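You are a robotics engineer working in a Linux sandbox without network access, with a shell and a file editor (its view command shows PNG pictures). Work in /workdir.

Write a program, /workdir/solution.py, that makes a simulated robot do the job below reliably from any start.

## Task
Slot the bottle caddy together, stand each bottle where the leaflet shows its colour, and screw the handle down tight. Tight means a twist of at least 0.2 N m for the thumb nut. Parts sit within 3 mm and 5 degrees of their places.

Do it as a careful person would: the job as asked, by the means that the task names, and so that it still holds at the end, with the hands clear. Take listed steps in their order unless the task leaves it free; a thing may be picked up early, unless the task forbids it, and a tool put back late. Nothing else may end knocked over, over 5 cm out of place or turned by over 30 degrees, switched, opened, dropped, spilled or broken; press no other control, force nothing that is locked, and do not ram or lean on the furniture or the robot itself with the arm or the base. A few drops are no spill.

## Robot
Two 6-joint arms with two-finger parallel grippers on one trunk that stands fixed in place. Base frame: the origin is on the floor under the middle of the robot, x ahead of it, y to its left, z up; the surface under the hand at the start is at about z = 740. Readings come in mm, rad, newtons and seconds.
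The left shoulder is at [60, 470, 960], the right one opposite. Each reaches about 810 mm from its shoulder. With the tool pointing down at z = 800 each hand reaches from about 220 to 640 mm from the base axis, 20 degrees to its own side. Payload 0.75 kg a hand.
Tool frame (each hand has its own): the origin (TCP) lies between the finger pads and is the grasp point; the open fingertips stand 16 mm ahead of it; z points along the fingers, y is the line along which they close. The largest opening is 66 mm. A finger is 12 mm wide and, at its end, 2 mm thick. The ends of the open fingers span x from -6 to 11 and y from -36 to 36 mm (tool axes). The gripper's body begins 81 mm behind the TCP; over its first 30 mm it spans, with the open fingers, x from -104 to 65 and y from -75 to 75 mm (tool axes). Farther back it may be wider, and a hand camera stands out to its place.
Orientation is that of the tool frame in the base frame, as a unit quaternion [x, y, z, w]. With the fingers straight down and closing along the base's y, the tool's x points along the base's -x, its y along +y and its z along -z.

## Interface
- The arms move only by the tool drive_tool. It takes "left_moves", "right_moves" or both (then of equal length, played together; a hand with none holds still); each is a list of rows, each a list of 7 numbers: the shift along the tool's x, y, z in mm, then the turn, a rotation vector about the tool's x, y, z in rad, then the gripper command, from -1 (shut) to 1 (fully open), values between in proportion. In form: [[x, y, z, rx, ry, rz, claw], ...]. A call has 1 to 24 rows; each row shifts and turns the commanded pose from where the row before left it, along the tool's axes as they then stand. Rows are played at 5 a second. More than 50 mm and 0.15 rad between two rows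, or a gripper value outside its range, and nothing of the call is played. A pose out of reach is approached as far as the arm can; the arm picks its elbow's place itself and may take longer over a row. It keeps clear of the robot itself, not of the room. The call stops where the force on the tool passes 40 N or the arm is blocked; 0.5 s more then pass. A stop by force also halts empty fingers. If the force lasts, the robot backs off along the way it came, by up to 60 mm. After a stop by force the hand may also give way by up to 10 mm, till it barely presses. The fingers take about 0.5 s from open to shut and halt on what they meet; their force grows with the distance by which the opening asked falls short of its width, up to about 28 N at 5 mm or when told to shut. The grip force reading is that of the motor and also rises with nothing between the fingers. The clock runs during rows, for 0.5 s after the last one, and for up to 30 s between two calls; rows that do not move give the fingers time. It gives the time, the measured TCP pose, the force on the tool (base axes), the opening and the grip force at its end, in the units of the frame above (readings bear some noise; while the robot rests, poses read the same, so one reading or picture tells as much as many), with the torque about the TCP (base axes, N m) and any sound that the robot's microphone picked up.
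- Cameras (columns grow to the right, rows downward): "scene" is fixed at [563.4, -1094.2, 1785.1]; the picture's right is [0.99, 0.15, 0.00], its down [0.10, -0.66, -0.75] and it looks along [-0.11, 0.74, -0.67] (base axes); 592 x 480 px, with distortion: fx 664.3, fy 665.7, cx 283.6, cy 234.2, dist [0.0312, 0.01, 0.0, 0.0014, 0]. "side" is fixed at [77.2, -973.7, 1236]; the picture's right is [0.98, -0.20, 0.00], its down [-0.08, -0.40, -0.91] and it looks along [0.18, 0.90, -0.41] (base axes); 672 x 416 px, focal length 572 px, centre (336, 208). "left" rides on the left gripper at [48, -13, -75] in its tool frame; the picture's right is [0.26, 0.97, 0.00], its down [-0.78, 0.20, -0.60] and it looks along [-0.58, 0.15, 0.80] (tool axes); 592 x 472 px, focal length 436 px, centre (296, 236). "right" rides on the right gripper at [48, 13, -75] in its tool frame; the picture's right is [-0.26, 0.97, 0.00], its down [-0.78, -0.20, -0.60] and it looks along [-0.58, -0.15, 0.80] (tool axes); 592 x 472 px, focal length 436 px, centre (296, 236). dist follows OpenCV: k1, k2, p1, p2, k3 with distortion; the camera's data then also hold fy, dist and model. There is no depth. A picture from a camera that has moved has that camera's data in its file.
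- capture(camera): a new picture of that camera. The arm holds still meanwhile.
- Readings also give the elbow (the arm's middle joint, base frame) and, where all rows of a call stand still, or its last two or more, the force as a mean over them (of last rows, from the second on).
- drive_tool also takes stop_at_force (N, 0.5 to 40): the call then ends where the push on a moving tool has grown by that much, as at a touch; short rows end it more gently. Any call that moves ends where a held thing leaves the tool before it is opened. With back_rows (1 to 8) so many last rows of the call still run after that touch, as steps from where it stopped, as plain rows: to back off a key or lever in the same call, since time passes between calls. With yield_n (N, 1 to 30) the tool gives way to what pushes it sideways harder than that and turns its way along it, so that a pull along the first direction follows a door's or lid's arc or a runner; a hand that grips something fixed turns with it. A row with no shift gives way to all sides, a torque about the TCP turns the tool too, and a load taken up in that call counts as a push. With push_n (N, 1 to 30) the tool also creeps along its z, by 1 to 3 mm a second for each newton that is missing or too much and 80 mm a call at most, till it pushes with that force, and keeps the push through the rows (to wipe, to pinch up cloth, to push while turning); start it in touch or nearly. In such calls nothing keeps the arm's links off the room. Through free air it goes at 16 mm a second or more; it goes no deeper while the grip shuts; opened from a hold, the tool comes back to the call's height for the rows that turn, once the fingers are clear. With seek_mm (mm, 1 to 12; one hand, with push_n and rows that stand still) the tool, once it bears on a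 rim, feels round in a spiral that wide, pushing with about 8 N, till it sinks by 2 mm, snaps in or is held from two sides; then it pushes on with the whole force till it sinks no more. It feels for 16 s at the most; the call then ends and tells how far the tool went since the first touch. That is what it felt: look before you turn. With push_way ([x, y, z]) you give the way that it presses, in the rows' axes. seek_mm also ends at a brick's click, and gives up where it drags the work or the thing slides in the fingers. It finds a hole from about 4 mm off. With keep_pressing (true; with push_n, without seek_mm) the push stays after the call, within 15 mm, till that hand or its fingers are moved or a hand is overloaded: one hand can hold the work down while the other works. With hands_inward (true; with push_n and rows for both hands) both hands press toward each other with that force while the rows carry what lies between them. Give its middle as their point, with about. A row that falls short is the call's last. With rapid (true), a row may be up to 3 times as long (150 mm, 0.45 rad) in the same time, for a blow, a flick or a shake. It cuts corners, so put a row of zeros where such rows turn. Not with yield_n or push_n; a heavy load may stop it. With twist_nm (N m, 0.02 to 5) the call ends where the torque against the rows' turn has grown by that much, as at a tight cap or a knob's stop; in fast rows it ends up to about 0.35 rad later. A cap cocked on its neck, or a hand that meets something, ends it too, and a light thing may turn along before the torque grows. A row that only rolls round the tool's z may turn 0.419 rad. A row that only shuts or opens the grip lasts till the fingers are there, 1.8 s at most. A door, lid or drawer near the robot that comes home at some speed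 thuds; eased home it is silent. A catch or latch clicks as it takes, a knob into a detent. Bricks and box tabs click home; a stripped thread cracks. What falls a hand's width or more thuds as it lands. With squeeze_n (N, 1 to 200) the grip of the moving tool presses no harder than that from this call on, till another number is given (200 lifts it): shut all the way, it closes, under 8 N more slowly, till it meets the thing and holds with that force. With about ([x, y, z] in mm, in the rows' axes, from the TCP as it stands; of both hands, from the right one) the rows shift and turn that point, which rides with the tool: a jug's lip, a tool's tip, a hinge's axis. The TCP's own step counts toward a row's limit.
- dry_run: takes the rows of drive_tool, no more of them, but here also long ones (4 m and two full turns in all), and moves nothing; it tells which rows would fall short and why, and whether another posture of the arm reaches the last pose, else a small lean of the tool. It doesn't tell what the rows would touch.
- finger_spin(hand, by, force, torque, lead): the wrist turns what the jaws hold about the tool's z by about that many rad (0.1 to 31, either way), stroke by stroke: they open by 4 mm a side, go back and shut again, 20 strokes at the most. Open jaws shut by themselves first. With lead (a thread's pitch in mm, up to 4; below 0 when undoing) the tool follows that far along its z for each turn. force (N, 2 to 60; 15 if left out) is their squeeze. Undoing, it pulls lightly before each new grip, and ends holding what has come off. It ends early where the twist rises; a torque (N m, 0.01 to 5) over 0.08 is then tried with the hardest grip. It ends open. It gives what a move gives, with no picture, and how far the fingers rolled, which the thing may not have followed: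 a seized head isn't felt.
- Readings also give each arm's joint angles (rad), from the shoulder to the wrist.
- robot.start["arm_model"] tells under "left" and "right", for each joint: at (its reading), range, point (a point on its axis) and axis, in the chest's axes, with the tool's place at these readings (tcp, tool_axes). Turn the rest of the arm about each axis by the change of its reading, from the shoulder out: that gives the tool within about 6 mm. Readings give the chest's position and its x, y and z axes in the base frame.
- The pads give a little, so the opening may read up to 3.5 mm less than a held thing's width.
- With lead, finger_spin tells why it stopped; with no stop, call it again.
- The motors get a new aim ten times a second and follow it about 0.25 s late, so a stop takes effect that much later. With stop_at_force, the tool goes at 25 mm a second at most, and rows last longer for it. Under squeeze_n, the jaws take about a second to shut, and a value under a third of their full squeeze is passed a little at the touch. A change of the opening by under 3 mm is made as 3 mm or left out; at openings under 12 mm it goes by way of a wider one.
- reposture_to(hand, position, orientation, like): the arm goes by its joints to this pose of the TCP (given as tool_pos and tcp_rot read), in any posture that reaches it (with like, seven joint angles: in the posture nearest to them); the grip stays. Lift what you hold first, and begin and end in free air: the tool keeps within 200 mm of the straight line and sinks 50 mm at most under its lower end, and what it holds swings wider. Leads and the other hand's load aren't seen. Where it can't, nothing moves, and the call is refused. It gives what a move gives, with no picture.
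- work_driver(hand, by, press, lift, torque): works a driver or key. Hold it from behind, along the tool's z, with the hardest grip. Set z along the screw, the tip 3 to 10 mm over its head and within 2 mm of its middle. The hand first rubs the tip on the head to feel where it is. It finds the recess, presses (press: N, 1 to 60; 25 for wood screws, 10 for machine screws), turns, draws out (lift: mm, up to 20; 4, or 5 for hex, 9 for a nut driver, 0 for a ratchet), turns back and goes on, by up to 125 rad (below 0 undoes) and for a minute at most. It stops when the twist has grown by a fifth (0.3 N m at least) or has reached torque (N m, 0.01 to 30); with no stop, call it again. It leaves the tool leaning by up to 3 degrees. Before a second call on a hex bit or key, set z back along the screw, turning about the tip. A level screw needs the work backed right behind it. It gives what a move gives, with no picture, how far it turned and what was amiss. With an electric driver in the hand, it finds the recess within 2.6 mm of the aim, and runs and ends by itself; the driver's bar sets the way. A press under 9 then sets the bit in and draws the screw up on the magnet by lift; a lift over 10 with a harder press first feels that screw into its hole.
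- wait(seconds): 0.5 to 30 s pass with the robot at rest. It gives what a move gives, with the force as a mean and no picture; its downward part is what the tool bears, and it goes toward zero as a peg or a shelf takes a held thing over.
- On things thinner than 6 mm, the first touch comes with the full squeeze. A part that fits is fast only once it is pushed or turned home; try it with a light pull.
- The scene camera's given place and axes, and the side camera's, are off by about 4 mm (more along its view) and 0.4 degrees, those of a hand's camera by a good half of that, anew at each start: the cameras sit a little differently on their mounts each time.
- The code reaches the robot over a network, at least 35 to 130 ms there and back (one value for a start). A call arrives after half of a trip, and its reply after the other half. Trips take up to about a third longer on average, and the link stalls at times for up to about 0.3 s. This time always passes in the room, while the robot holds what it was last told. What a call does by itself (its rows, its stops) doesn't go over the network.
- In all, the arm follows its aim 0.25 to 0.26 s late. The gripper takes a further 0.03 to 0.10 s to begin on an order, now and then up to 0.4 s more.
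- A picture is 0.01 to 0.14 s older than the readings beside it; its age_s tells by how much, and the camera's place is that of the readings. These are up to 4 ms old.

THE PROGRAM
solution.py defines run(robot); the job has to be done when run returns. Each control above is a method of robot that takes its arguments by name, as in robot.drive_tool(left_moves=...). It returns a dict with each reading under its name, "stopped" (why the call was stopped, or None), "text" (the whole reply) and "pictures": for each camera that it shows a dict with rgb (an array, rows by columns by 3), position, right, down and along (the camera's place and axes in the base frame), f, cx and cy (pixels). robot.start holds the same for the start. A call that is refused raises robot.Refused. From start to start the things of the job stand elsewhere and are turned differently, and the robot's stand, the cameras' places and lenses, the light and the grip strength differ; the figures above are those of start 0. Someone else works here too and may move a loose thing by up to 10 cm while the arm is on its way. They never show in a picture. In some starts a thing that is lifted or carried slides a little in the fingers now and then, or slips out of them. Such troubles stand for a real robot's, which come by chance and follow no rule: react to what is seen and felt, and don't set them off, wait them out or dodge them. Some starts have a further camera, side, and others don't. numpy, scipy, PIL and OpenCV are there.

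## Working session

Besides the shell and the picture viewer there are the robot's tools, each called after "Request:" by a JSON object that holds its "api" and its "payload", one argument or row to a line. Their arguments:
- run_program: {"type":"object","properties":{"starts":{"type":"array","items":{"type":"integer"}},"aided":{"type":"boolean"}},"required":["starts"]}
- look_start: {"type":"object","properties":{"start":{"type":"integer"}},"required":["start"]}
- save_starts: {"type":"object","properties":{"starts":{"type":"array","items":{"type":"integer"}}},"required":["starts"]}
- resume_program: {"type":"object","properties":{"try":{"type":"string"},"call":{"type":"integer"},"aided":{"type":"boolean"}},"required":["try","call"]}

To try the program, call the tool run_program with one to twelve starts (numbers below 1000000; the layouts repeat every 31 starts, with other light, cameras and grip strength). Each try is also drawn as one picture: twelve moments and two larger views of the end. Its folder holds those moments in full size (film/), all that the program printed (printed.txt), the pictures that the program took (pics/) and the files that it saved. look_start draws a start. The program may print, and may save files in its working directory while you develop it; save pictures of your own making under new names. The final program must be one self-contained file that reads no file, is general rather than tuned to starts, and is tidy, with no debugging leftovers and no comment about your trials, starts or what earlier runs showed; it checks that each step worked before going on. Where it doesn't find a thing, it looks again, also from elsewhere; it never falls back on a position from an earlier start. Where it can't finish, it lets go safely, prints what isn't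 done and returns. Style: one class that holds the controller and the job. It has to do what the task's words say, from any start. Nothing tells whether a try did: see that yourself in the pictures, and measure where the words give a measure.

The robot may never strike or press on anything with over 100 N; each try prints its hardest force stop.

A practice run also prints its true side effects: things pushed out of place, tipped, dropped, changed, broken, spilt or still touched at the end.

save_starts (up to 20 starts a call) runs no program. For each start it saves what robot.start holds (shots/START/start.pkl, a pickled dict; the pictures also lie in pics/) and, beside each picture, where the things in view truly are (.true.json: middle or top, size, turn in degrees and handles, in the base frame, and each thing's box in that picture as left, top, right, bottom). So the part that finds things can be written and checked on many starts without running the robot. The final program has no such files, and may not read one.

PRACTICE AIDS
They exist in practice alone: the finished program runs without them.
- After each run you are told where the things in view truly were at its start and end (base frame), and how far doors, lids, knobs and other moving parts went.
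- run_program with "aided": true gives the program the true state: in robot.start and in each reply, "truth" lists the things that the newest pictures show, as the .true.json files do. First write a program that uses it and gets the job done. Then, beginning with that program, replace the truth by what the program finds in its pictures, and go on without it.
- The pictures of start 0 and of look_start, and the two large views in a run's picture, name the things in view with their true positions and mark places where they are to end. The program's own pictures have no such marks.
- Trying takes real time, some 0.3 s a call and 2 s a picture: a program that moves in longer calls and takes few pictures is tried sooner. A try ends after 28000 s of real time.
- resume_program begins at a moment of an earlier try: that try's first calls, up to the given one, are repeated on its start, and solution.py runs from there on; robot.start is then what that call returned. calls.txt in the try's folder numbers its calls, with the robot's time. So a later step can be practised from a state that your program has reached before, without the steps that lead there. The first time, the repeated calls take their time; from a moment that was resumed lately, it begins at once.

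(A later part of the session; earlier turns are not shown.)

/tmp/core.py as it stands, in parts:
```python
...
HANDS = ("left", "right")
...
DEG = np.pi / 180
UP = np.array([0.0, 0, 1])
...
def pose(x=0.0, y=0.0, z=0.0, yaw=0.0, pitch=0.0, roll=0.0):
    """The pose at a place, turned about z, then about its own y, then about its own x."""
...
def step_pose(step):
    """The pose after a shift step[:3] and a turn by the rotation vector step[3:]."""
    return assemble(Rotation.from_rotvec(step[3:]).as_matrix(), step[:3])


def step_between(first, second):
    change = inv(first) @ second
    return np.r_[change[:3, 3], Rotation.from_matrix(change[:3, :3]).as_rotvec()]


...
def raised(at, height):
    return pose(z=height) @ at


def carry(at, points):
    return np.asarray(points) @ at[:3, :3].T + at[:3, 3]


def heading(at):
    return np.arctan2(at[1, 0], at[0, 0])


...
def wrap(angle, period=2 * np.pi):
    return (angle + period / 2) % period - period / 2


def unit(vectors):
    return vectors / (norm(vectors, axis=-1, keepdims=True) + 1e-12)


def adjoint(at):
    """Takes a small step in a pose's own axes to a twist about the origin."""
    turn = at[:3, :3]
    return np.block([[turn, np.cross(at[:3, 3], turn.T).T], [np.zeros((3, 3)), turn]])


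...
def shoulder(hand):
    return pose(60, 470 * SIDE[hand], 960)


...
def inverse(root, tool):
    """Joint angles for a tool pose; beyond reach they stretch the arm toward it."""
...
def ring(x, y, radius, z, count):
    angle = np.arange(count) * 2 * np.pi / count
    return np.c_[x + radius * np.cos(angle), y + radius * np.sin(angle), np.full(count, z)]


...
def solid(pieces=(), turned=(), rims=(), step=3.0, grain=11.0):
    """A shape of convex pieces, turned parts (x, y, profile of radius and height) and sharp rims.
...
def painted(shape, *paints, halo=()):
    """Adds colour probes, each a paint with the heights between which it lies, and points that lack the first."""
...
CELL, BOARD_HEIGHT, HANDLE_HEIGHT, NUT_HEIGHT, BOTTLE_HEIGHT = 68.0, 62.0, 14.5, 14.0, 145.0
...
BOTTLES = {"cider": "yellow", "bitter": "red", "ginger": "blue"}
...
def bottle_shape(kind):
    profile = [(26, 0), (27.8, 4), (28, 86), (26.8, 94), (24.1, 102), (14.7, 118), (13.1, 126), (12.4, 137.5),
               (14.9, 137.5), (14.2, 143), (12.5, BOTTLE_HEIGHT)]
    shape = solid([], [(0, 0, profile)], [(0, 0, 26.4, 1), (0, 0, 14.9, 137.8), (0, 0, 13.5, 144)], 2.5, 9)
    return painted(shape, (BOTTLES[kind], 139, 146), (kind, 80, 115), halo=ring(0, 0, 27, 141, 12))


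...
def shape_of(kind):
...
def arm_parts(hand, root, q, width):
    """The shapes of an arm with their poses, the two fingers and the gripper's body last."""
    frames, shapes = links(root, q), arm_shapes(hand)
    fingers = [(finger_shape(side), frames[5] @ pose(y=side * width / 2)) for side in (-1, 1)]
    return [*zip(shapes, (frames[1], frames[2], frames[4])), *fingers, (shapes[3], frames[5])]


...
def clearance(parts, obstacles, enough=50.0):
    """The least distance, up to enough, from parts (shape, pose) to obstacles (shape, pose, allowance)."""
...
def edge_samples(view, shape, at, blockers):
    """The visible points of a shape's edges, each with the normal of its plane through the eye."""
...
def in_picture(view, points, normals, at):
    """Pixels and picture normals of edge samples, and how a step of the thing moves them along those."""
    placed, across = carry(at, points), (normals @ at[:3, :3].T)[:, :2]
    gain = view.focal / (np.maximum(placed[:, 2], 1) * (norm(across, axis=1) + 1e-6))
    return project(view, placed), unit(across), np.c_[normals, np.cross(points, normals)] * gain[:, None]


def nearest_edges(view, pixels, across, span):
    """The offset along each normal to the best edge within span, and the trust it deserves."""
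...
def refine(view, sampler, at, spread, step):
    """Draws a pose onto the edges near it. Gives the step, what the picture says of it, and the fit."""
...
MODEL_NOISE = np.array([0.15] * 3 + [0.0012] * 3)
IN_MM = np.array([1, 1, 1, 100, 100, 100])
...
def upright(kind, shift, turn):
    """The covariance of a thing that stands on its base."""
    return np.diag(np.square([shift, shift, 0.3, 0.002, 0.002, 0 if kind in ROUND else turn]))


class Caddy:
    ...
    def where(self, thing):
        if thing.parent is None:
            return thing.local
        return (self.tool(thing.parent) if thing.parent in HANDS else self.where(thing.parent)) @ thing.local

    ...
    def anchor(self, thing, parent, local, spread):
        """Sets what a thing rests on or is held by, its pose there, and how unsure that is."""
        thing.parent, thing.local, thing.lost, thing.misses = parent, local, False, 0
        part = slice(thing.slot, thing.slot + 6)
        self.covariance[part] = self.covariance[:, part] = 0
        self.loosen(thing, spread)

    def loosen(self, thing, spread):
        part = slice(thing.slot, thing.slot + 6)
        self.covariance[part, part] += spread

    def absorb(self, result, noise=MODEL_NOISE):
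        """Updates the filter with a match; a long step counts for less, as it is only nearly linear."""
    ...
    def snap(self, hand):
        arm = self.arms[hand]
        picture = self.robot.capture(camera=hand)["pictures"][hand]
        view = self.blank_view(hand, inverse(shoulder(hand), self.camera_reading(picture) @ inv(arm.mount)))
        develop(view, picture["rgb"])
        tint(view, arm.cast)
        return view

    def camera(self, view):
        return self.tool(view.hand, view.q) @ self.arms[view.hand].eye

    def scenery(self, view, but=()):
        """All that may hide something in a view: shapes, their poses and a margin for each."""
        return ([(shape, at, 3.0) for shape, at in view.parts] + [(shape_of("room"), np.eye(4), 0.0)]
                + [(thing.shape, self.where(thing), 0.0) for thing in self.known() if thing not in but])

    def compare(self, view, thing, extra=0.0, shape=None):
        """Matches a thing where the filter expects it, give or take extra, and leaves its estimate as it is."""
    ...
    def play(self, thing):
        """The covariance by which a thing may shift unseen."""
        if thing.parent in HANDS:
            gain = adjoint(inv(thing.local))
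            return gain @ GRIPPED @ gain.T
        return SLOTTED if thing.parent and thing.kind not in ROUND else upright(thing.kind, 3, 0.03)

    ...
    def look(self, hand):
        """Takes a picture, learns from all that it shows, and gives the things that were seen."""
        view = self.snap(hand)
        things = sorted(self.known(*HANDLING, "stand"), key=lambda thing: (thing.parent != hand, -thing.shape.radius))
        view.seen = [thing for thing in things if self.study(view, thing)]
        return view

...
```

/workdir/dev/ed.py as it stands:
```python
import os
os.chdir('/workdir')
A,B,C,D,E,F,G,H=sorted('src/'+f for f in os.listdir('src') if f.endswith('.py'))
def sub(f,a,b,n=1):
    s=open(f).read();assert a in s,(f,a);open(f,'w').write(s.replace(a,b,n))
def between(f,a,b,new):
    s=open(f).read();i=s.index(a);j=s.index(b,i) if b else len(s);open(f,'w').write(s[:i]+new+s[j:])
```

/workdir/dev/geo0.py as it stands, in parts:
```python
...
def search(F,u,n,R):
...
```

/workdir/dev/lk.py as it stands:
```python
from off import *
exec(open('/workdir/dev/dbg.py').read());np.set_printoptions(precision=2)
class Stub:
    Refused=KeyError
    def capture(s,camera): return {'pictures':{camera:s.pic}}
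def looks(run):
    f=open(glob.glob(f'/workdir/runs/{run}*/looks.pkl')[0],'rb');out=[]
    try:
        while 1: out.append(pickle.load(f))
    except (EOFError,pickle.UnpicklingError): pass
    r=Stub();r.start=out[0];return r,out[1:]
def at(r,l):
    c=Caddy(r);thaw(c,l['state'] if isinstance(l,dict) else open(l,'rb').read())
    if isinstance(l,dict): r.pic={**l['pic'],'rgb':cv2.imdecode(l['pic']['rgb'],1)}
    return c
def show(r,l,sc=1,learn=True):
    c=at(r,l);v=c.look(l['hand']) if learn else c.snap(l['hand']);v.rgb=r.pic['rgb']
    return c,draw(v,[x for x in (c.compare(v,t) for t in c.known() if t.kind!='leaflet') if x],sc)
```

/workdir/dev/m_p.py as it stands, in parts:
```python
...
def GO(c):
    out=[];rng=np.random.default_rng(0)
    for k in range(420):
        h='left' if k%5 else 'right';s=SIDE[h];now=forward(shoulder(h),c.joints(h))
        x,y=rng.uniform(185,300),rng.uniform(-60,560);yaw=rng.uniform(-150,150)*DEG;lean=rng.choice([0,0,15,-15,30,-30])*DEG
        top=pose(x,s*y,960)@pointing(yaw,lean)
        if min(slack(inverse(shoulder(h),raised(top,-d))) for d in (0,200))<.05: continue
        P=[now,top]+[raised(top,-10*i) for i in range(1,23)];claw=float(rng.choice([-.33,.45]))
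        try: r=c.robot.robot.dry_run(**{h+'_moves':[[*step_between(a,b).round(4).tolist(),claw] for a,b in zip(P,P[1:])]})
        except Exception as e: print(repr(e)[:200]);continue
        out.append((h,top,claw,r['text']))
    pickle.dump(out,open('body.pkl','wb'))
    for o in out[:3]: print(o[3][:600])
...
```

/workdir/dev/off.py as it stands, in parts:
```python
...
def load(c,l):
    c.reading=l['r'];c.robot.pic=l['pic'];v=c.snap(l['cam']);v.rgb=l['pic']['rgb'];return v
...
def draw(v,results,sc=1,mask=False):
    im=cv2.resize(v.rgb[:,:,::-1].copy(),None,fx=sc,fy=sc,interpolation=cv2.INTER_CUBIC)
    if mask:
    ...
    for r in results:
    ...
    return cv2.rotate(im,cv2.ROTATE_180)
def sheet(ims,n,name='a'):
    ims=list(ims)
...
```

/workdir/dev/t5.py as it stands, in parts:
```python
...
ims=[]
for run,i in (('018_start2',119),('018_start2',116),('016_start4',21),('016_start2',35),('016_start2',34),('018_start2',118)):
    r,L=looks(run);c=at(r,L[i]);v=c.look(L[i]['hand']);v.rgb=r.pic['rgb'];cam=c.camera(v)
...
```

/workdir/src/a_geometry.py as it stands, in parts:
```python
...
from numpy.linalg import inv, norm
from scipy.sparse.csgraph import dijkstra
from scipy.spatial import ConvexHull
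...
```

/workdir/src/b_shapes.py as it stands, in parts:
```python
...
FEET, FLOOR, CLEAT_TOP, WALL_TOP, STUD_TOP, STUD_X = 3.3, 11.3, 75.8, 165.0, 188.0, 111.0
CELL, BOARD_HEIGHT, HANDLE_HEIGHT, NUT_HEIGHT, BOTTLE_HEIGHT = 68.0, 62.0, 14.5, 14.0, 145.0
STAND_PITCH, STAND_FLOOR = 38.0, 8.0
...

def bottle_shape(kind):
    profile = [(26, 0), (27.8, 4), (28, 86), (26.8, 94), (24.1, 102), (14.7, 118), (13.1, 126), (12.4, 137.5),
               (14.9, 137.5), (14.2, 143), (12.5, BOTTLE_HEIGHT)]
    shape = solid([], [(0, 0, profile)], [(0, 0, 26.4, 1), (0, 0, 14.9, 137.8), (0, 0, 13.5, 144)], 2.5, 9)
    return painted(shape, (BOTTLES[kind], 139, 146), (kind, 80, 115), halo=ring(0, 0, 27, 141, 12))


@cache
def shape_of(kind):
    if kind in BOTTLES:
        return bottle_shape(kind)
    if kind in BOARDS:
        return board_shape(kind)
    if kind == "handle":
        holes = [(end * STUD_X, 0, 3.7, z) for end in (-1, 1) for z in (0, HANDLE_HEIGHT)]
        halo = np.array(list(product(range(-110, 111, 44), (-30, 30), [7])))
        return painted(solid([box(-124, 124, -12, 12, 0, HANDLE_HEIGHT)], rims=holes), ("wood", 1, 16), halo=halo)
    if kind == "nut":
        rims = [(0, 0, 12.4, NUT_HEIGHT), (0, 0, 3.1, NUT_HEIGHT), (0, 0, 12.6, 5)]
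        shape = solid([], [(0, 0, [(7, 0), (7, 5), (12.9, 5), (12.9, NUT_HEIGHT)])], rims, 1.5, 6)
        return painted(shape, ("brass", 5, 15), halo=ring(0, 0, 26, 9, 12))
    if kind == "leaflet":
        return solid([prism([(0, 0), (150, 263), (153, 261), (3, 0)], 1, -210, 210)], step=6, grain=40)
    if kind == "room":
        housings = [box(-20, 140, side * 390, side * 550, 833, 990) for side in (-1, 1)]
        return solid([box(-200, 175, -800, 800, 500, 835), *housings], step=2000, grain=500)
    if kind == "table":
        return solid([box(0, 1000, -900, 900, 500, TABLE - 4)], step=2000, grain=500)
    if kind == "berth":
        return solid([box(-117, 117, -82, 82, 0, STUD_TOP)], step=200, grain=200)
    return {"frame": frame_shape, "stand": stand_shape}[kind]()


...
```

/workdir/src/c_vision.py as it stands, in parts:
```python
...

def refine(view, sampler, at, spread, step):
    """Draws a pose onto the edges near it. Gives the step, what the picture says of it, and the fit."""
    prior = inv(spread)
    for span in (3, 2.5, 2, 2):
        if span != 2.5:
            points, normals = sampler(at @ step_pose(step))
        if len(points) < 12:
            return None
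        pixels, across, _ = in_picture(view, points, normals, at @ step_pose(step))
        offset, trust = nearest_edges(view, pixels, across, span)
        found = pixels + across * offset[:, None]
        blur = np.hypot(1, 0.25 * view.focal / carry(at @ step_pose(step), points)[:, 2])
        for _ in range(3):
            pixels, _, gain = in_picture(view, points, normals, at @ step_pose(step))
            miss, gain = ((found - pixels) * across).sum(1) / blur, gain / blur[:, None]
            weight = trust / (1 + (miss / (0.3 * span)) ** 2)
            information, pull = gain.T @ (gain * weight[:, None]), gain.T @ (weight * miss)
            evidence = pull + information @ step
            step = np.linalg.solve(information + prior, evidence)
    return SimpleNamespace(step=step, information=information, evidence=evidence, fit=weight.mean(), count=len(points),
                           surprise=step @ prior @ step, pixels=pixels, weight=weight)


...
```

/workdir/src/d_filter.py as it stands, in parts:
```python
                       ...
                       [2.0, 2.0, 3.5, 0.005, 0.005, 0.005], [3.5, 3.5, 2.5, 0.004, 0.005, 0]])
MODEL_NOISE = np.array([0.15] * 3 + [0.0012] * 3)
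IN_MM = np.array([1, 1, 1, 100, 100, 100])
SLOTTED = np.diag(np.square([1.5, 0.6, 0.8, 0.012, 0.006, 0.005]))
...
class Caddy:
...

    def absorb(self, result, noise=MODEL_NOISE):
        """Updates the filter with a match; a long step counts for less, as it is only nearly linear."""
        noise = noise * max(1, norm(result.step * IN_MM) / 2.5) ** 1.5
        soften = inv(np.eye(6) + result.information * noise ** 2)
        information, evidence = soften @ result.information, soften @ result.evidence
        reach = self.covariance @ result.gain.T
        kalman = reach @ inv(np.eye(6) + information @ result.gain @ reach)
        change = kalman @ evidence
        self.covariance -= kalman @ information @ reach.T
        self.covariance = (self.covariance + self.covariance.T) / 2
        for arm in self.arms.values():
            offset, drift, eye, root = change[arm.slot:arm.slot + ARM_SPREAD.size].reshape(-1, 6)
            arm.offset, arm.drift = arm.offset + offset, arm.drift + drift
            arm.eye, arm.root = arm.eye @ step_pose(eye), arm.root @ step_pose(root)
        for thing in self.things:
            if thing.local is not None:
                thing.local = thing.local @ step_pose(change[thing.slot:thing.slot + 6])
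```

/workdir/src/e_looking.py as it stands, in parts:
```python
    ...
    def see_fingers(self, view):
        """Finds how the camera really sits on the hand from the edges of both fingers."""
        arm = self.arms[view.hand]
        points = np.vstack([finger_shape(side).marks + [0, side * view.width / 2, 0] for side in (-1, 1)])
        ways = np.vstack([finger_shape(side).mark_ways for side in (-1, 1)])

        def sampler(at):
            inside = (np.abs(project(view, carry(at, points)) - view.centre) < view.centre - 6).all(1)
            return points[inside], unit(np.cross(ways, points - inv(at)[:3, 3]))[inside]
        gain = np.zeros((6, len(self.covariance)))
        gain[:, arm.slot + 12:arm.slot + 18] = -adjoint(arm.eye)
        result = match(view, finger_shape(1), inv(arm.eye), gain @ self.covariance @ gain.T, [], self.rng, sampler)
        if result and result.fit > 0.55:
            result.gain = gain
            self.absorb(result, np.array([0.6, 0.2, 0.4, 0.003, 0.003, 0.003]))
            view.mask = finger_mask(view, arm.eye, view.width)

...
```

View /workdir/view/a.png

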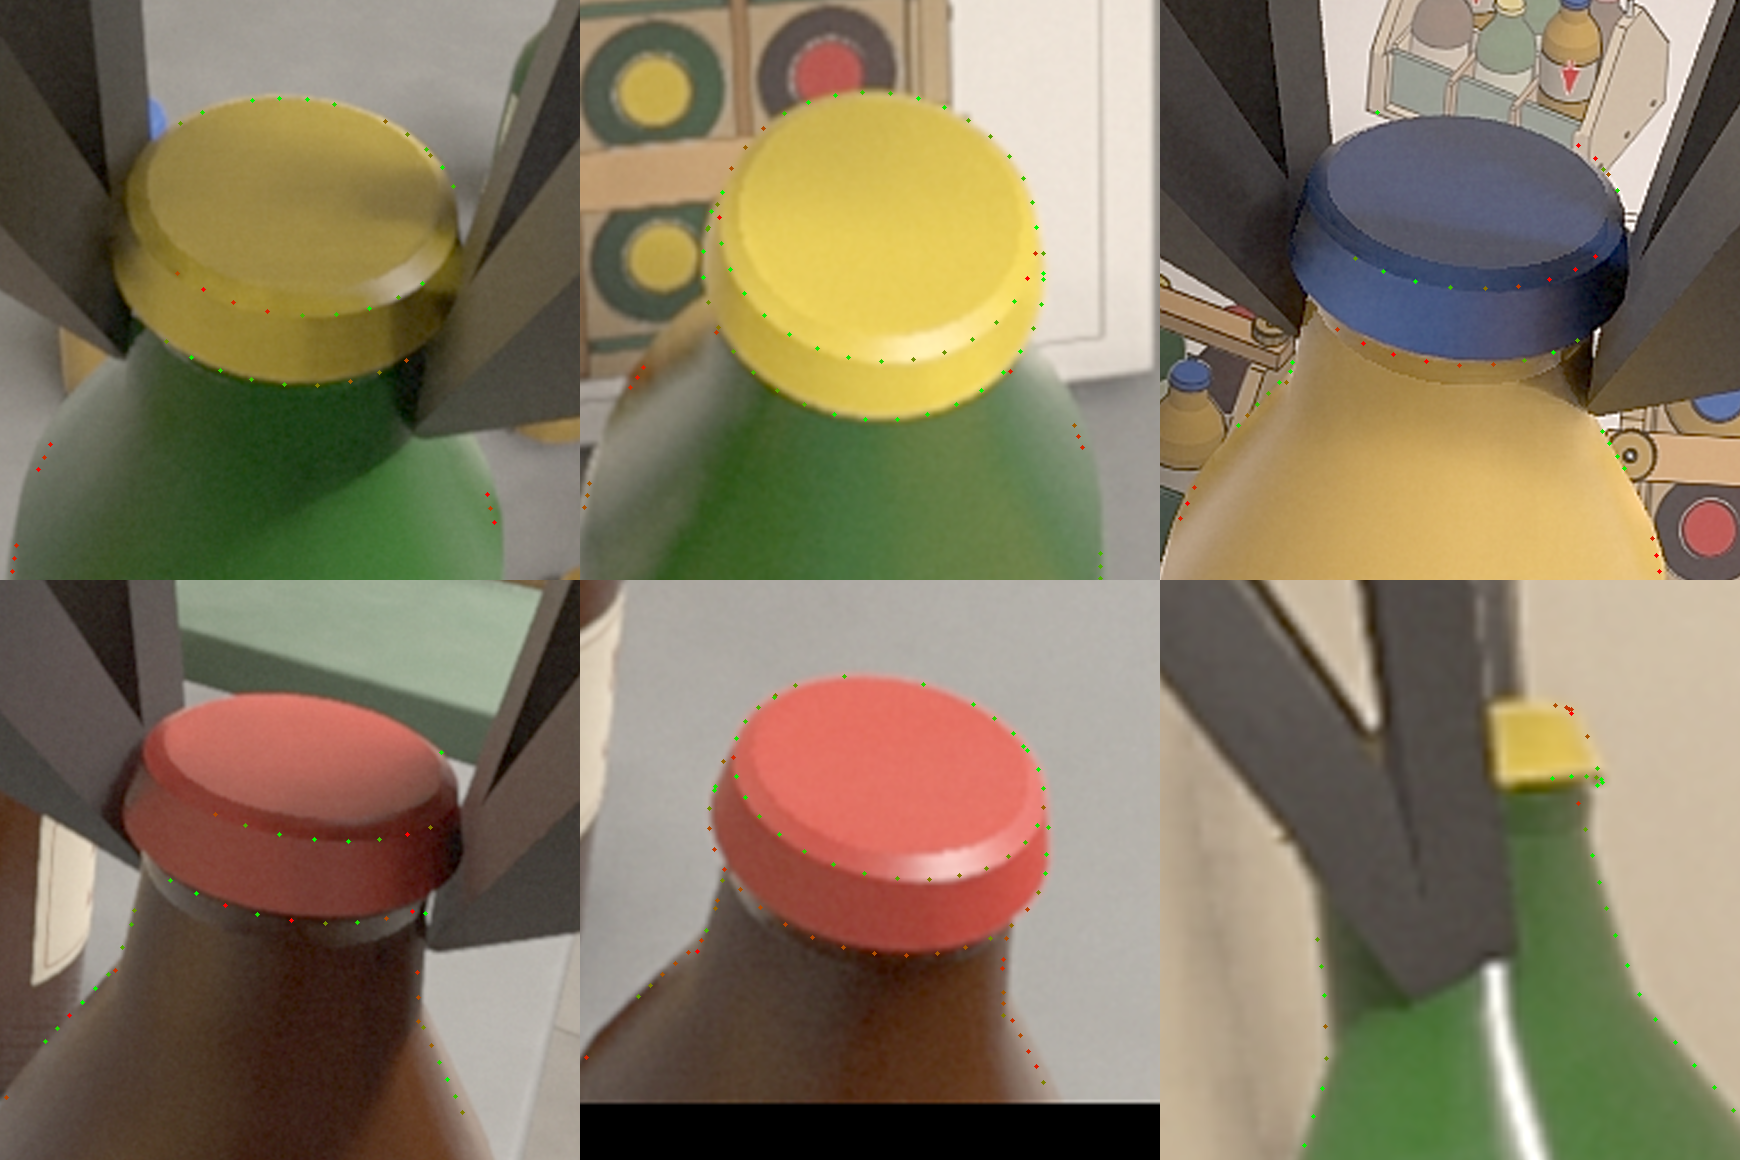

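```bash
cd /workdir/dev; cat > fitb.py <<'EOF'
from lk import *
from scipy.interpolate import PchipInterpolator as PC
import lk,off
Z=np.array([0,4,84,92,98,104,110,116,122,128,137.]);R=np.array([26,27.8,28,27.2,25.6,23,19.4,15.8,13.7,12.9,12.4])
RIMS=np.array([(14.9,138),(13.6,143.7),(12.2,145),(26.4,1)])
def build(sh):
    z=np.r_[2:86:3,86:126:1,126:137:2.];f=PC(Z,R);sh.outline=np.c_[0*z,0*z,f(z),z,-f(z,1)]
    P=[ring(0,0,r,h,36) for r,h in RIMS];sh.points=np.vstack(P);sh.ways=unit(np.cross(UP,sh.points*[1,1,0]))
    prof=[(25.5,0),(27.6,4),(27.8,88),(24,101),(14.5,117),(12,128),(12,138),(RIMS[0,0]-.1,138),(RIMS[1,0]-.1,143.6),(RIMS[2,0]-.1,144.9)]
    sh.planes=solid([],[(0,0,prof)]).planes
D=[]
for run in ('018_start2','018_start4','016_start2','016_start4'):
    r,L=looks(run)
    for i,l in enumerate(L):
        if i<14 or (run=='018_start2' and i>116 and i%3) or (run=='016_start2' and i<28): continue
        c=at(r,l);v=c.look(l['hand']);del v.chroma,v.colour,v.distance;v.tone=v.tone.astype(np.float16);cam=inv(c.camera(v));items=[]
        for t in v.seen:
            if t.kind in BOTTLES and norm(carry(cam@c.where(t),[0,0,100]))<420:
                sp=c.play(t) if t.parent in HANDS else upright(t.kind,2,0)+np.diag([0,0,.3,1e-5,1e-5,0])
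                items.append([t.shape,cam@c.where(t),sp+np.eye(6)*1e-8,[(o,cam@p,m) for o,p,m in c.scenery(v,[t])]])
        if items and len(D)<150: D.append((v,items))
n=len(Z)+8
for it in range(7):
    for k in BOTTLES: build(shape_of(k))
    H=np.zeros((n,n));g=np.zeros(n);fits=[]
    for v,items in D:
        w=SimpleNamespace(**{**vars(v),'tone':v.tone.astype(np.float32)})
        for item in items:
            sh,A,sp,bl=item;res=refine(w,lambda p:edge_samples(w,sh,p,bl),A,sp,item[4] if len(item)>4 else np.zeros(6)) if 0 else refine(w,lambda p:edge_samples(w,sh,p,bl),A,sp,np.zeros(6))
            if not res or res.fit<.4: continue
            fits.append((res.fit,norm(carry(A,[0,0,140]))));B=A@step_pose(res.step);P,N=edge_samples(w,sh,B,bl);px,ac,gain=in_picture(w,P,N,B)
            o,tr=nearest_edges(w,px,ac,3);blur=np.hypot(1,.25*w.focal/carry(B,P)[:,2]);wt=tr/(1+(o/blur/.8)**2)/blur**2
            er=(gain[:,:2]*unit(P[:,:2])).sum(1);J=np.zeros((len(P),n));rim=np.full(len(P),-1)
            for j,(rr,h) in enumerate(RIMS):
                m=(np.abs(P[:,2]-h)<1e-6)&(np.abs(norm(P[:,:2],axis=1)-rr)<1e-6);rim[m]=j;J[m,len(Z)+2*j]=er[m];J[m,len(Z)+2*j+1]=gain[m,2]
            for j in range(len(Z)): J[rim<0,j]=(er*np.interp(P[:,2],Z,np.eye(len(Z))[j]))[rim<0]
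            Hp=gain.T@(gain*wt[:,None])+inv(sp)*3;X=J.T@(gain*wt[:,None]);gp=gain.T@(wt*o)-3*inv(sp)@res.step
            H+=J.T@(J*wt[:,None])-X@inv(Hp)@X.T;g+=J.T@(wt*o)-X@inv(Hp)@gp
    pr=np.full(n,20.);pr[len(Z)+5]=1e6;d=np.linalg.solve(H+np.diag(pr),g)*1.3;R=R+d[:len(Z)];RIMS=RIMS+d[len(Z):].reshape(-1,2);f=np.array(fits)
    print(len(f),f[f[:,1]<100,0].mean().round(3),f[f[:,1]>100,0].mean().round(3),R,RIMS.ravel(),flush=True)
EOF
python fitb.py & cat > t6.py <<'EOF'
from off import *
import re
for h,top,claw,t in pickle.load(open('../runs/019_start4/body.pkl','rb'))[:0]: print(t)
D=pickle.load(open('../runs/019_start4/body.pkl','rb'));print(collections.Counter(re.sub(r'[\d., ]+',' ',t)[:120] for *_,t in D).most_common(8))
out=[]
for h,top,claw,t in D:
    m=re.search(r"\(row (\d+): the arm would meet",t)
    if m and int(m[1])>2: out.append((h,top,claw,960-10*(int(m[1])-2)))
    elif 'every' in t: out.append((h,top,claw,None))
pickle.dump(out,open('body.pkl','wb'))
rows=[]
for h,top,claw,z in out:
    T=raised(top,(z+5 if z else 740)-960);P=arm_parts(h,shoulder(h),inverse(shoulder(h),T),33+33*claw)
    gaps=[clearance([p],[(shape_of('room'),np.eye(4),0)],150) for p in P[1:]]
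    rows.append((z or 0,round(min(gaps)),int(np.argmin(gaps)),round(top[0,3]),round(top[1,3]),round(wrap(heading(top@pose(pitch=np.pi)))/DEG)))
print(sorted([r for r in rows if r[0]],key=lambda r:r[1]));print(sorted([r for r in rows if not r[0]],key=lambda r:r[1])[:25])
EOF
python t6.py; wait
```

```text
[('every row is in reach', 139), ("left hand would fall short: row (row : the arm would meet the robot's body; short by mm and rad; no clear posture reache", 65), ("right hand would fall short: row (row : the arm would meet the robot's body; short by mm and rad; no clear posture reach", 26), ('left hand would fall short: row (row : the arm would meet the other arm; short by mm and rad; another posture of the arm', 22), ('left hand would fall short: row (row : joint at its end ( is at the shoulder); short by mm and rad; no clear posture rea', 12), ('left hand would fall short: row (row : the arm would meet the other arm; short by mm and rad; no clear posture reaches t', 11), ('right hand would fall short: row (row : joint at its end ( is at the shoulder); short by mm and rad; another posture of ', 2), ('left hand would fall short: row (row : joint at its end ( is at the shoulder); short by mm and rad; another posture of t', 1)]
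[(760, -4, 4, 275, 122, -133), (800, -2, 4, 293, 102, -146), (800, -2, 4, 273, -143, 130), (750, -1, 4, 251, 550, 101), (770, 0, 4, 257, 495, -99), (760, 1, 4, 224, 33, -15), (820, 1, 2, 203, -80, -14), (760, 1, 4, 222, 113, -4), (850, 2, 3, 188, -17, 51), (850, 2, 2, 186, 53, -24), (830, 3, 2, 212, 28, -29), (850, 4, 2, 195, 300, -60), (850, 4, 2, 186, 166, -126), (850, 4, 2, 196, 57, -53), (850, 4, 2, 192, 313, -106), (850, 4, 2, 192, -278, -83), (850, 4, 2, 190, 301, -23), (850, 4, 3, 201, 295, 82), (850, 4, 2, 202, -17, -38), (850, 4, 3, 190, 328, 15), (850, 4, 3, 196, 42, 91), (820, 4, 3, 199, 174, 2), (850, 5, 2, 193, 153, -21), (860, 5, 4, 195, -549, 21), (790, 5, 2, 234, 186, -89), (790, 5, 3, 217, -164, 23), (850, 5, 3, 199, 205, 37), (820, 5, 2, 213, 123, -24), (780, 5, 3, 233, 53, 85), (850, 5, 2, 185, 332, -60), (800, 5, 3, 214, 70, 38), (850, 5, 3, 196, -90, 91), (820, 5, 2, 207, 372, -149), (850, 5, 2, 191, 281, -142), (850, 5, 2, 186, -28, -143), (850, 5, 3, 185, -12, 54), (830, 6, 3, 218, -196, 95), (760, 6, 4, 242, 401, -97), (840, 6, 3, 215, 37, 63), (790, 6, 3, 226, 335, 53), (820, 6, 3, 220, 278, 34), (760, 6, 3, 239, 142, 70), (760, 6, 4, 251, -345, -96), (760, 6, 4, 240, 301, 81), (790, 6, 2, 229, 42, -36), (780, 6, 4, 242, 162, 100), (790, 6, 2, 219, 230, -40), (850, 7, 2, 193, 235, -21), (770, 7, 2, 237, 185, -80), (790, 7, 2, 235, -258, -92), (820, 7, 2, 209, 194, -18), (850, 7, 3, 195, 129, 43), (800, 8, 3, 232, 60, 73), (770, 8, 4, 238, 118, -81), (840, 8, 2, 216, 179, -98), (810, 8, 4, 244, -260, 117), (820, 8, 3, 226, 223, 30), (820, 8, 2, 233, 183, -109), (810, 8, 3, 219, -390, 56), (840, 9, 2, 211, 326, -125), (820, 9, 3, 229, -142, 148), (810, 9, 3, 230, 229, 97), (810, 9, 3, 248, 213, 47), (850, 9, 3, 200, -101, 111), (770, 9, 4, 249, 180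, 76), (850, 10, 3, 202, 306, 59), (840, 10, 3, 204, 275, 33), (770, 11, 4, 228, 246, -8), (860, 11, 4, 195, 348, 65), (850, 11, 3, 204, 122, 54), (770, 11, 4, 222, -326, 12), (860, 11, 4, 186, 322, 28), (820, 12, 3, 224, -94, 122), (800, 13, 3, 220, 83, 45), (800, 13, 2, 240, 21, -40), (750, 14, 4, 266, -502, -146), (790, 14, 2, 237, 265, -112), (820, 14, 3, 235, 270, 54), (800, 15, 2, 225, 557, -55), (850, 15, 2, 210, 161, -83), (820, 15, 3, 220, 288, 89), (880, 15, 4, 186, 426, -35), (800, 16, 3, 216, -376, 133), (770, 16, 4, 241, 545, 83), (770, 16, 4, 240, -386, 128), (840, 17, 3, 215, -93, 82), (880, 17, 4, 201, 441, -50), (850, 18, 3, 211, 285, 82), (800, 19, 3, 238, -255, 87), (890, 20, 4, 190, 450, -25), (910, 22, 4, 193, 479, 40), (780, 24, 4, 256, -557, 135)]
[(0, -4, 4, 266, 63, 30), (0, -1, 4, 248, 520, 95), (0, -1, 4, 245, 205, -138), (0, -1, 4, 247, 357, 78), (0, -1, 4, 265, -61, 142), (0, -1, 4, 272, -13, -36), (0, -1, 4, 270, 430, 140), (0, 0, 4, 254, 430, -94), (0, 0, 4, 250, 341, -90), (0, 1, 4, 233, 395, 63), (0, 1, 4, 252, 284, 93), (0, 1, 4, 252, 62, 92), (0, 2, 4, 264, 303, -115), (0, 2, 4, 260, 110, 77), (0, 3, 4, 259, 390, -125), (0, 4, 4, 226, -294, -53), (0, 4, 4, 267, -137, 117), (0, 4, 4, 248, -169, 32), (0, 4, 4, 265, 136, 9), (0, 4, 4, 281, 41, 6), (0, 4, 4, 263, -315, -15), (0, 5, 4, 283, 22, 5), (0, 5, 4, 245, 293, 6), (0, 6, 4, 246, 198, -44), (0, 6, 4, 246, 230, 74)]
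239 0.586 0.68 [26.01 27.86 28.19 27.13 25.92 22.91 19.47 16.03 13.83 13.07 12.52] [ 14.97 138.23  13.57 143.78  12.17 145.    27.04   1.94]
239 0.65 0.704 [25.93 27.87 28.28 27.13 26.01 22.92 19.55 16.13 13.9  13.15 12.54] [ 14.98 138.32  13.56 143.81  12.14 145.    27.41   2.53]
239 0.664 0.711 [25.82 27.87 28.32 27.15 26.03 22.95 19.57 16.17 13.93 13.2  12.5 ] [ 14.99 138.35  13.55 143.82  12.12 145.    27.68   2.93]
238 0.668 0.716 [25.65 27.86 28.33 27.16 26.05 22.97 19.58 16.19 13.95 13.22 12.43] [ 14.99 138.38  13.55 143.83  12.11 145.    27.82   3.22]
239 0.669 0.717 [25.45 27.86 28.34 27.17 26.06 22.99 19.6  16.2  13.96 13.22 12.39] [ 14.99 138.38  13.54 143.83  12.1  145.    27.9    3.42]
239 0.67 0.717 [25.24 27.86 28.34 27.17 26.07 23.02 19.61 16.21 13.96 13.23 12.36] [ 14.99 138.39  13.54 143.83  12.09 145.    27.96   3.57]
239 0.67 0.718 [24.98 27.86 28.35 27.18 26.08 23.04 19.62 16.22 13.97 13.22 12.33] [ 14.98 138.39  13.54 143.83  12.09 145.    27.99   3.64]
```

```bash
cd /workdir/dev; cat > /tmp/e.py <<'EOF'
from ed import *
between(B,'def bottle_shape','@cache\ndef shape_of','''def bottle_shape(kind):
    core = [(25.5, 0), (27.8, 4), (28, 88), (24, 101), (14.5, 117), (12, 128), (12, 138.4), (14.9, 138.4),
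            (13.4, 143.7), (12, 144.9)]
    rims = [(0, 0, 27.9, 3.4), (0, 0, 15, 138.4), (0, 0, 13.5, 143.8), (0, 0, 12.1, 145)]
    shape, heights = solid([], [(0, 0, core)], rims, 2.4, 9), np.r_[4:86:3, 86:126, 126:137:2]
    glass = PchipInterpolator([4, 84, 92, 98, 104, 110, 116, 122, 128, 137],
                              [27.9, 28.3, 27.2, 26.1, 23, 19.6, 16.2, 14, 13.2, 12.4])
    shape.outline = np.c_[np.zeros((len(heights), 2)), glass(heights), heights, -glass(heights, 1)]
    return painted(shape, (BOTTLES[kind], 139, 146), (kind, 80, 115), halo=ring(0, 0, 27, 141, 12))


''')
sub(B,"NUT_HEIGHT, BOTTLE_HEIGHT = 68.0, 62.0, 14.5, 14.0, 145.0","NUT_HEIGHT = 68.0, 62.0, 14.5, 14.0")
sub(A,"from scipy.sparse","from scipy.interpolate import PchipInterpolator\nfrom scipy.sparse")
sub(C,'''                           surprise=step @ prior @ step, pixels=pixels, weight=weight)''','''                           surprise=step @ prior @ step, noise=model_noise(points), pixels=pixels, weight=weight)''')
sub(C,'def refine(','''def model_noise(points):
    """The covariance of a match's error that comes from the shape being a little off at these points."""
    gain, extent = adjoint(pose(*points.mean(0))), norm(points.std(0))
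    return gain @ np.diag(np.repeat([0.15, max(0.0012, 0.2 / extent)], 3) ** 2) @ gain.T


def refine(''')
sub(D,"MODEL_NOISE = np.array([0.15] * 3 + [0.0012] * 3)\n","")
sub(D,"def absorb(self, result, noise=MODEL_NOISE):","def absorb(self, result):")
sub(D,'''        noise = noise * max(1, norm(result.step * IN_MM) / 2.5) ** 1.5
        soften = inv(np.eye(6) + result.information * noise ** 2)''','''        soften = inv(np.eye(6) + result.information @ result.noise * max(1, norm(result.step * IN_MM) / 2.5) ** 3)''')
sub(E,'''            result.gain = gain
            self.absorb(result, np.array([0.6, 0.2, 0.4, 0.003, 0.003, 0.003]))''','''            result.gain, result.noise = gain, np.diag(np.square([0.6, 0.2, 0.4, 0.003, 0.003, 0.003]))
            self.absorb(result)''')
EOF
PYTHONPATH=. python /tmp/e.py; cat > t7.py <<'EOF'
from lk import *
run=sys.argv[1];r,L=looks(run)
for a,b in eval(sys.argv[2]):
    c=at(r,L[a]);h=L[a]['hand'];t=c.arms[h].held;seat=None;out=[]
    for i in range(a,b):
        o=at(r,L[i]);c.reading=o.reading
        if not o.arms[h].held:
            if c.arms[h].held: k=[x for x in o.things if x.slot==t.slot][0];c.arms[h].held=None;c.anchor(t,c.frame,k.local,upright(t.kind,2,0))
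        elif L[i]['hand']!=h: c.loosen(t,.3*c.play(t))
        v=c.look(L[i]['hand']);x=inv(c.where(c.frame))@c.where(t)
        out.append(f"{i}{L[i]['hand'][0]}{'' if t in v.seen else '!'} {x[:3,3].round(1)} {(x[:2,2]*141).round(1)}")
    print(' | '.join(out))
EOF
python t7.py 018_start2 "[(117,134),(135,148)]"
```

```text
117l [ 262.1 -272.4   37.4] [ 1.1 -1.4] | 118r [ -4.4 -38.8 169.1] [3.3 3.5] | 119l [ -3.5 -37.  169.3] [1.7 1.7] | 120r [ -0.4 -35.8  78.8] [0.  1.9] | 121l [ -2.9 -36.6  79.4] [-0.6  2.2] | 122r [  0.3 -35.3  80.7] [-0.7  0.5] | 123l [  0.  -34.9  81.1] [-0.6 -0.2] | 124r [  2.2 -30.3  80.7] [-1.2 -2. ] | 125l [  1.9 -30.   81. ] [-1.2 -2.6] | 126r [  0.7 -32.2  85.8] [ 2.1 -0.5] | 127l [ -2.  -33.4  86.9] [4.5 0.5] | 128r [ -0.3 -32.3  61.6] [ 1.9 -1.2] | 129l [ -0.3 -31.1  62.5] [ 1.4 -2.9] | 130r [  0.2 -29.5  12. ] [ 0.9 -4. ] | 131l [  0.6 -29.5  12. ] [ 0.5 -4.1] | 132r [  0.9 -30.3  11.5] [-0.  -0.2] | 133l [  0.5 -30.   11.7] [-0.1 -0.3]
135l [  1.2 -29.9  48. ] [ 0.6 -1. ] | 136r [ -0.5 -33.8 168.5] [0.4 0.2] | 137l [ -0.9 -33.5 168.7] [0.3 0.1] | 138r [ -2.6 -35.6  79. ] [2.7 4.6] | 139l [ -2.5 -35.6  79.2] [2.6 4.1] | 140r [ -0.4 -33.   80.2] [-0.2  0.6] | 141l [ -2.7 -33.6  82. ] [1.9 1.2] | 142r [  1.2 -32.1  62.8] [ 0.8 -1. ] | 143l [  2.3 -27.3  64.9] [-0.5 -5.5] | 144r [ -1.2 -29.5  11.3] [ 2.6 -3.3] | 145l [  3.5 -26.7  12.8] [-1.4 -5.8] | 146r [  2.  -31.6  11.3] [-0. -0.] | 147l [  1.  -30.8  11.7] [-0. -0.]
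```

```bash
cd /workdir/dev; cat > t8.py <<'EOF'
from lk import *
r,L=looks('018_start2')
print([t for t in L[120]['truth'] if 'cider' in t['name'] or 'frame' in t['name']])
for i in range(118,148,2):
    T=L[i]['truth'];F=[t for t in T if 'frame' in t['name']][0];B=min([t for t in T if 'cider' in t['name']],key=lambda t:norm(np.subtract(t['centre'],F['centre'])[:2]))
    c=at(r,L[i]);Fp=pose(*F['centre'][:2],740,heading(c.where(c.frame)));print(i,carry(inv(Fp),B['centre'])-[0,0,72.5],{k:v for k,v in B.items() if k in('size','tilt','up','axes')})
EOF
python t8.py
```

```text
[{'name': 'caddy frame', 'centre': [321.0, 45.0, 834.0], 'size': [234.0, 164.0, 188.0], 'yaw': -88.0, 'tilt': 0, 'foot_top_z': [740.0, 928.0]}, {'name': 'cider stubby bottle', 'centre': [607.0, -273.0, 812.0], 'size': [57.0, 56.0, 145.0], 'yaw': -109.0, 'tilt': 0, 'foot_top_z': [740.0, 885.0]}, {'name': 'cider stubby bottle', 'centre': [355.0, 45.0, 893.0], 'size': [57.0, 56.0, 145.0], 'yaw': 37.0, 'tilt': 0, 'foot_top_z': [821.0, 966.0]}]
118 [ -3.78 -36.86 169.5 ] {'size': [57.0, 56.0, 145.0], 'tilt': 1}
120 [ -1.62 -33.96  80.5 ] {'size': [57.0, 56.0, 145.0], 'tilt': 0}
122 [ -0.68 -35.01  82.5 ] {'size': [57.0, 56.0, 145.0], 'tilt': 0}
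124 [  0.53 -31.06  82.5 ] {'size': [57.0, 56.0, 145.0], 'tilt': 1}
126 [  0.47 -32.06  87.5 ] {'size': [57.0, 56.0, 145.0], 'tilt': 1}
128 [ -0.52 -32.01  63.5 ] {'size': [57.0, 56.0, 145.0], 'tilt': 1}
130 [ -0.51 -32.01  12.5 ] {'size': [57.0, 56.0, 145.0], 'tilt': 1}
132 [ -0.43 -31.01  11.5 ] {'size': [57.0, 56.0, 145.0], 'tilt': 0}
134 [ -0.44 -31.01  11.5 ] {'size': [57.0, 56.0, 145.0], 'tilt': 0}
136 [ -1.51 -32.97 168.5 ] {'size': [57.0, 56.0, 145.0], 'tilt': 1}
138 [ -1.59 -33.96  79.5 ] {'size': [57.0, 56.0, 145.0], 'tilt': 2}
140 [ -1.51 -31.96  81.5 ] {'size': [57.0, 56.0, 145.0], 'tilt': 1}
142 [  0.48 -32.06  64.5 ] {'size': [57.0, 56.0, 145.0], 'tilt': 1}
144 [  0.49 -32.06  12.5 ] {'size': [57.0, 56.0, 145.0], 'tilt': 1}
146 [  0.57 -31.06  11.5 ] {'size': [57.0, 56.0, 145.0], 'tilt': 0}
```

```bash
cd /workdir/dev; cat > t9.py <<'EOF'
from lk import *
r,L=looks('018_start2');c=at(r,L[117]);t=c.arms['left'].held;ims=[]
for i in (117,119,121,123,125,127,129,131):
    o=at(r,L[i]);c.reading=o.reading;v=c.snap('left');v.rgb=r.pic['rgb'];out=[]
    for e in (0,c.play(t),c.play(t)):
        x=c.compare(v,t,e);s=step_between(pose(z=141),step_pose(x.step)@pose(z=141));out.append(f"{x.fit:.2f} {x.count} {(s*[1,1,1,141,141,0])[:5].round(1)}")
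    sd=np.sqrt(np.diag(inv(x.information+np.diag([0,0,0,0,0,1e4]))))*141
    print(i,*out,sd[3:5],sep=' | ')
    if i in (121,125,127,131):
        im=draw(v,[x],2)[380:,300:900];ims.append(im)
sheet(ims,2)
EOF
python t9.py
```

```text
117 | 0.66 95 [ 0.4 -1.3  1.3  0.5  1.9] | 0.67 95 [ 0.4 -1.3  1.3  0.4  2. ] | 0.67 95 [ 0.4 -1.3  1.3  0.4  2. ] | [0.63 0.41]
119 | 0.72 94 [ 0.5 -1.3  1.4  0.8  1.6] | 0.71 95 [ 0.5 -1.3  1.4  0.8  1.7] | 0.73 94 [ 0.5 -1.3  1.4  0.8  1.7] | [0.58 0.42]
121 | 0.69 95 [ 0.5 -1.4  1.7 -2.4  0. ] | 0.68 95 [ 0.5 -1.4  1.7 -2.5  0.1] | 0.68 92 [ 0.6 -1.6  1.2  0.5  1.2] | [0.63 0.42]
123 | 0.69 96 [ 0.3 -1.   1.8  2.   3.1] | 0.69 96 [ 0.3 -1.   1.8  2.1  3.4] | 0.67 93 [ 0.6 -1.6  1.2  0.4  1.2] | [0.63 0.41]
125 | 0.68 93 [ 0.6 -1.6  1.2  0.7  1.1] | 0.69 93 [ 0.6 -1.6  1.2  0.7  1.2] | 0.68 93 [ 0.6 -1.6  1.2  0.7  1.2] | [0.61 0.41]
127 | 0.68 93 [ 0.6 -1.7  1.2  0.6  1.2] | 0.69 93 [ 0.6 -1.6  1.2  0.8  1.4] | 0.68 93 [ 0.6 -1.7  1.2  0.7  1.3] | [0.62 0.41]
129 | 0.71 93 [ 0.6 -1.7  1.2  0.7  1.1] | 0.73 93 [ 0.6 -1.7  1.2  0.8  1.3] | 0.73 93 [ 0.6 -1.7  1.2  0.8  1.2] | [0.58 0.4 ]
131 | 0.66 95 [ 0.3 -1.2  1.9  5.7  1.7] | 0.66 95 [ 0.3 -1.2  1.9  5.7  1.7] | 0.66 95 [ 0.3 -1.2  1.9  5.7  1.7] | [0.72 0.42]
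```

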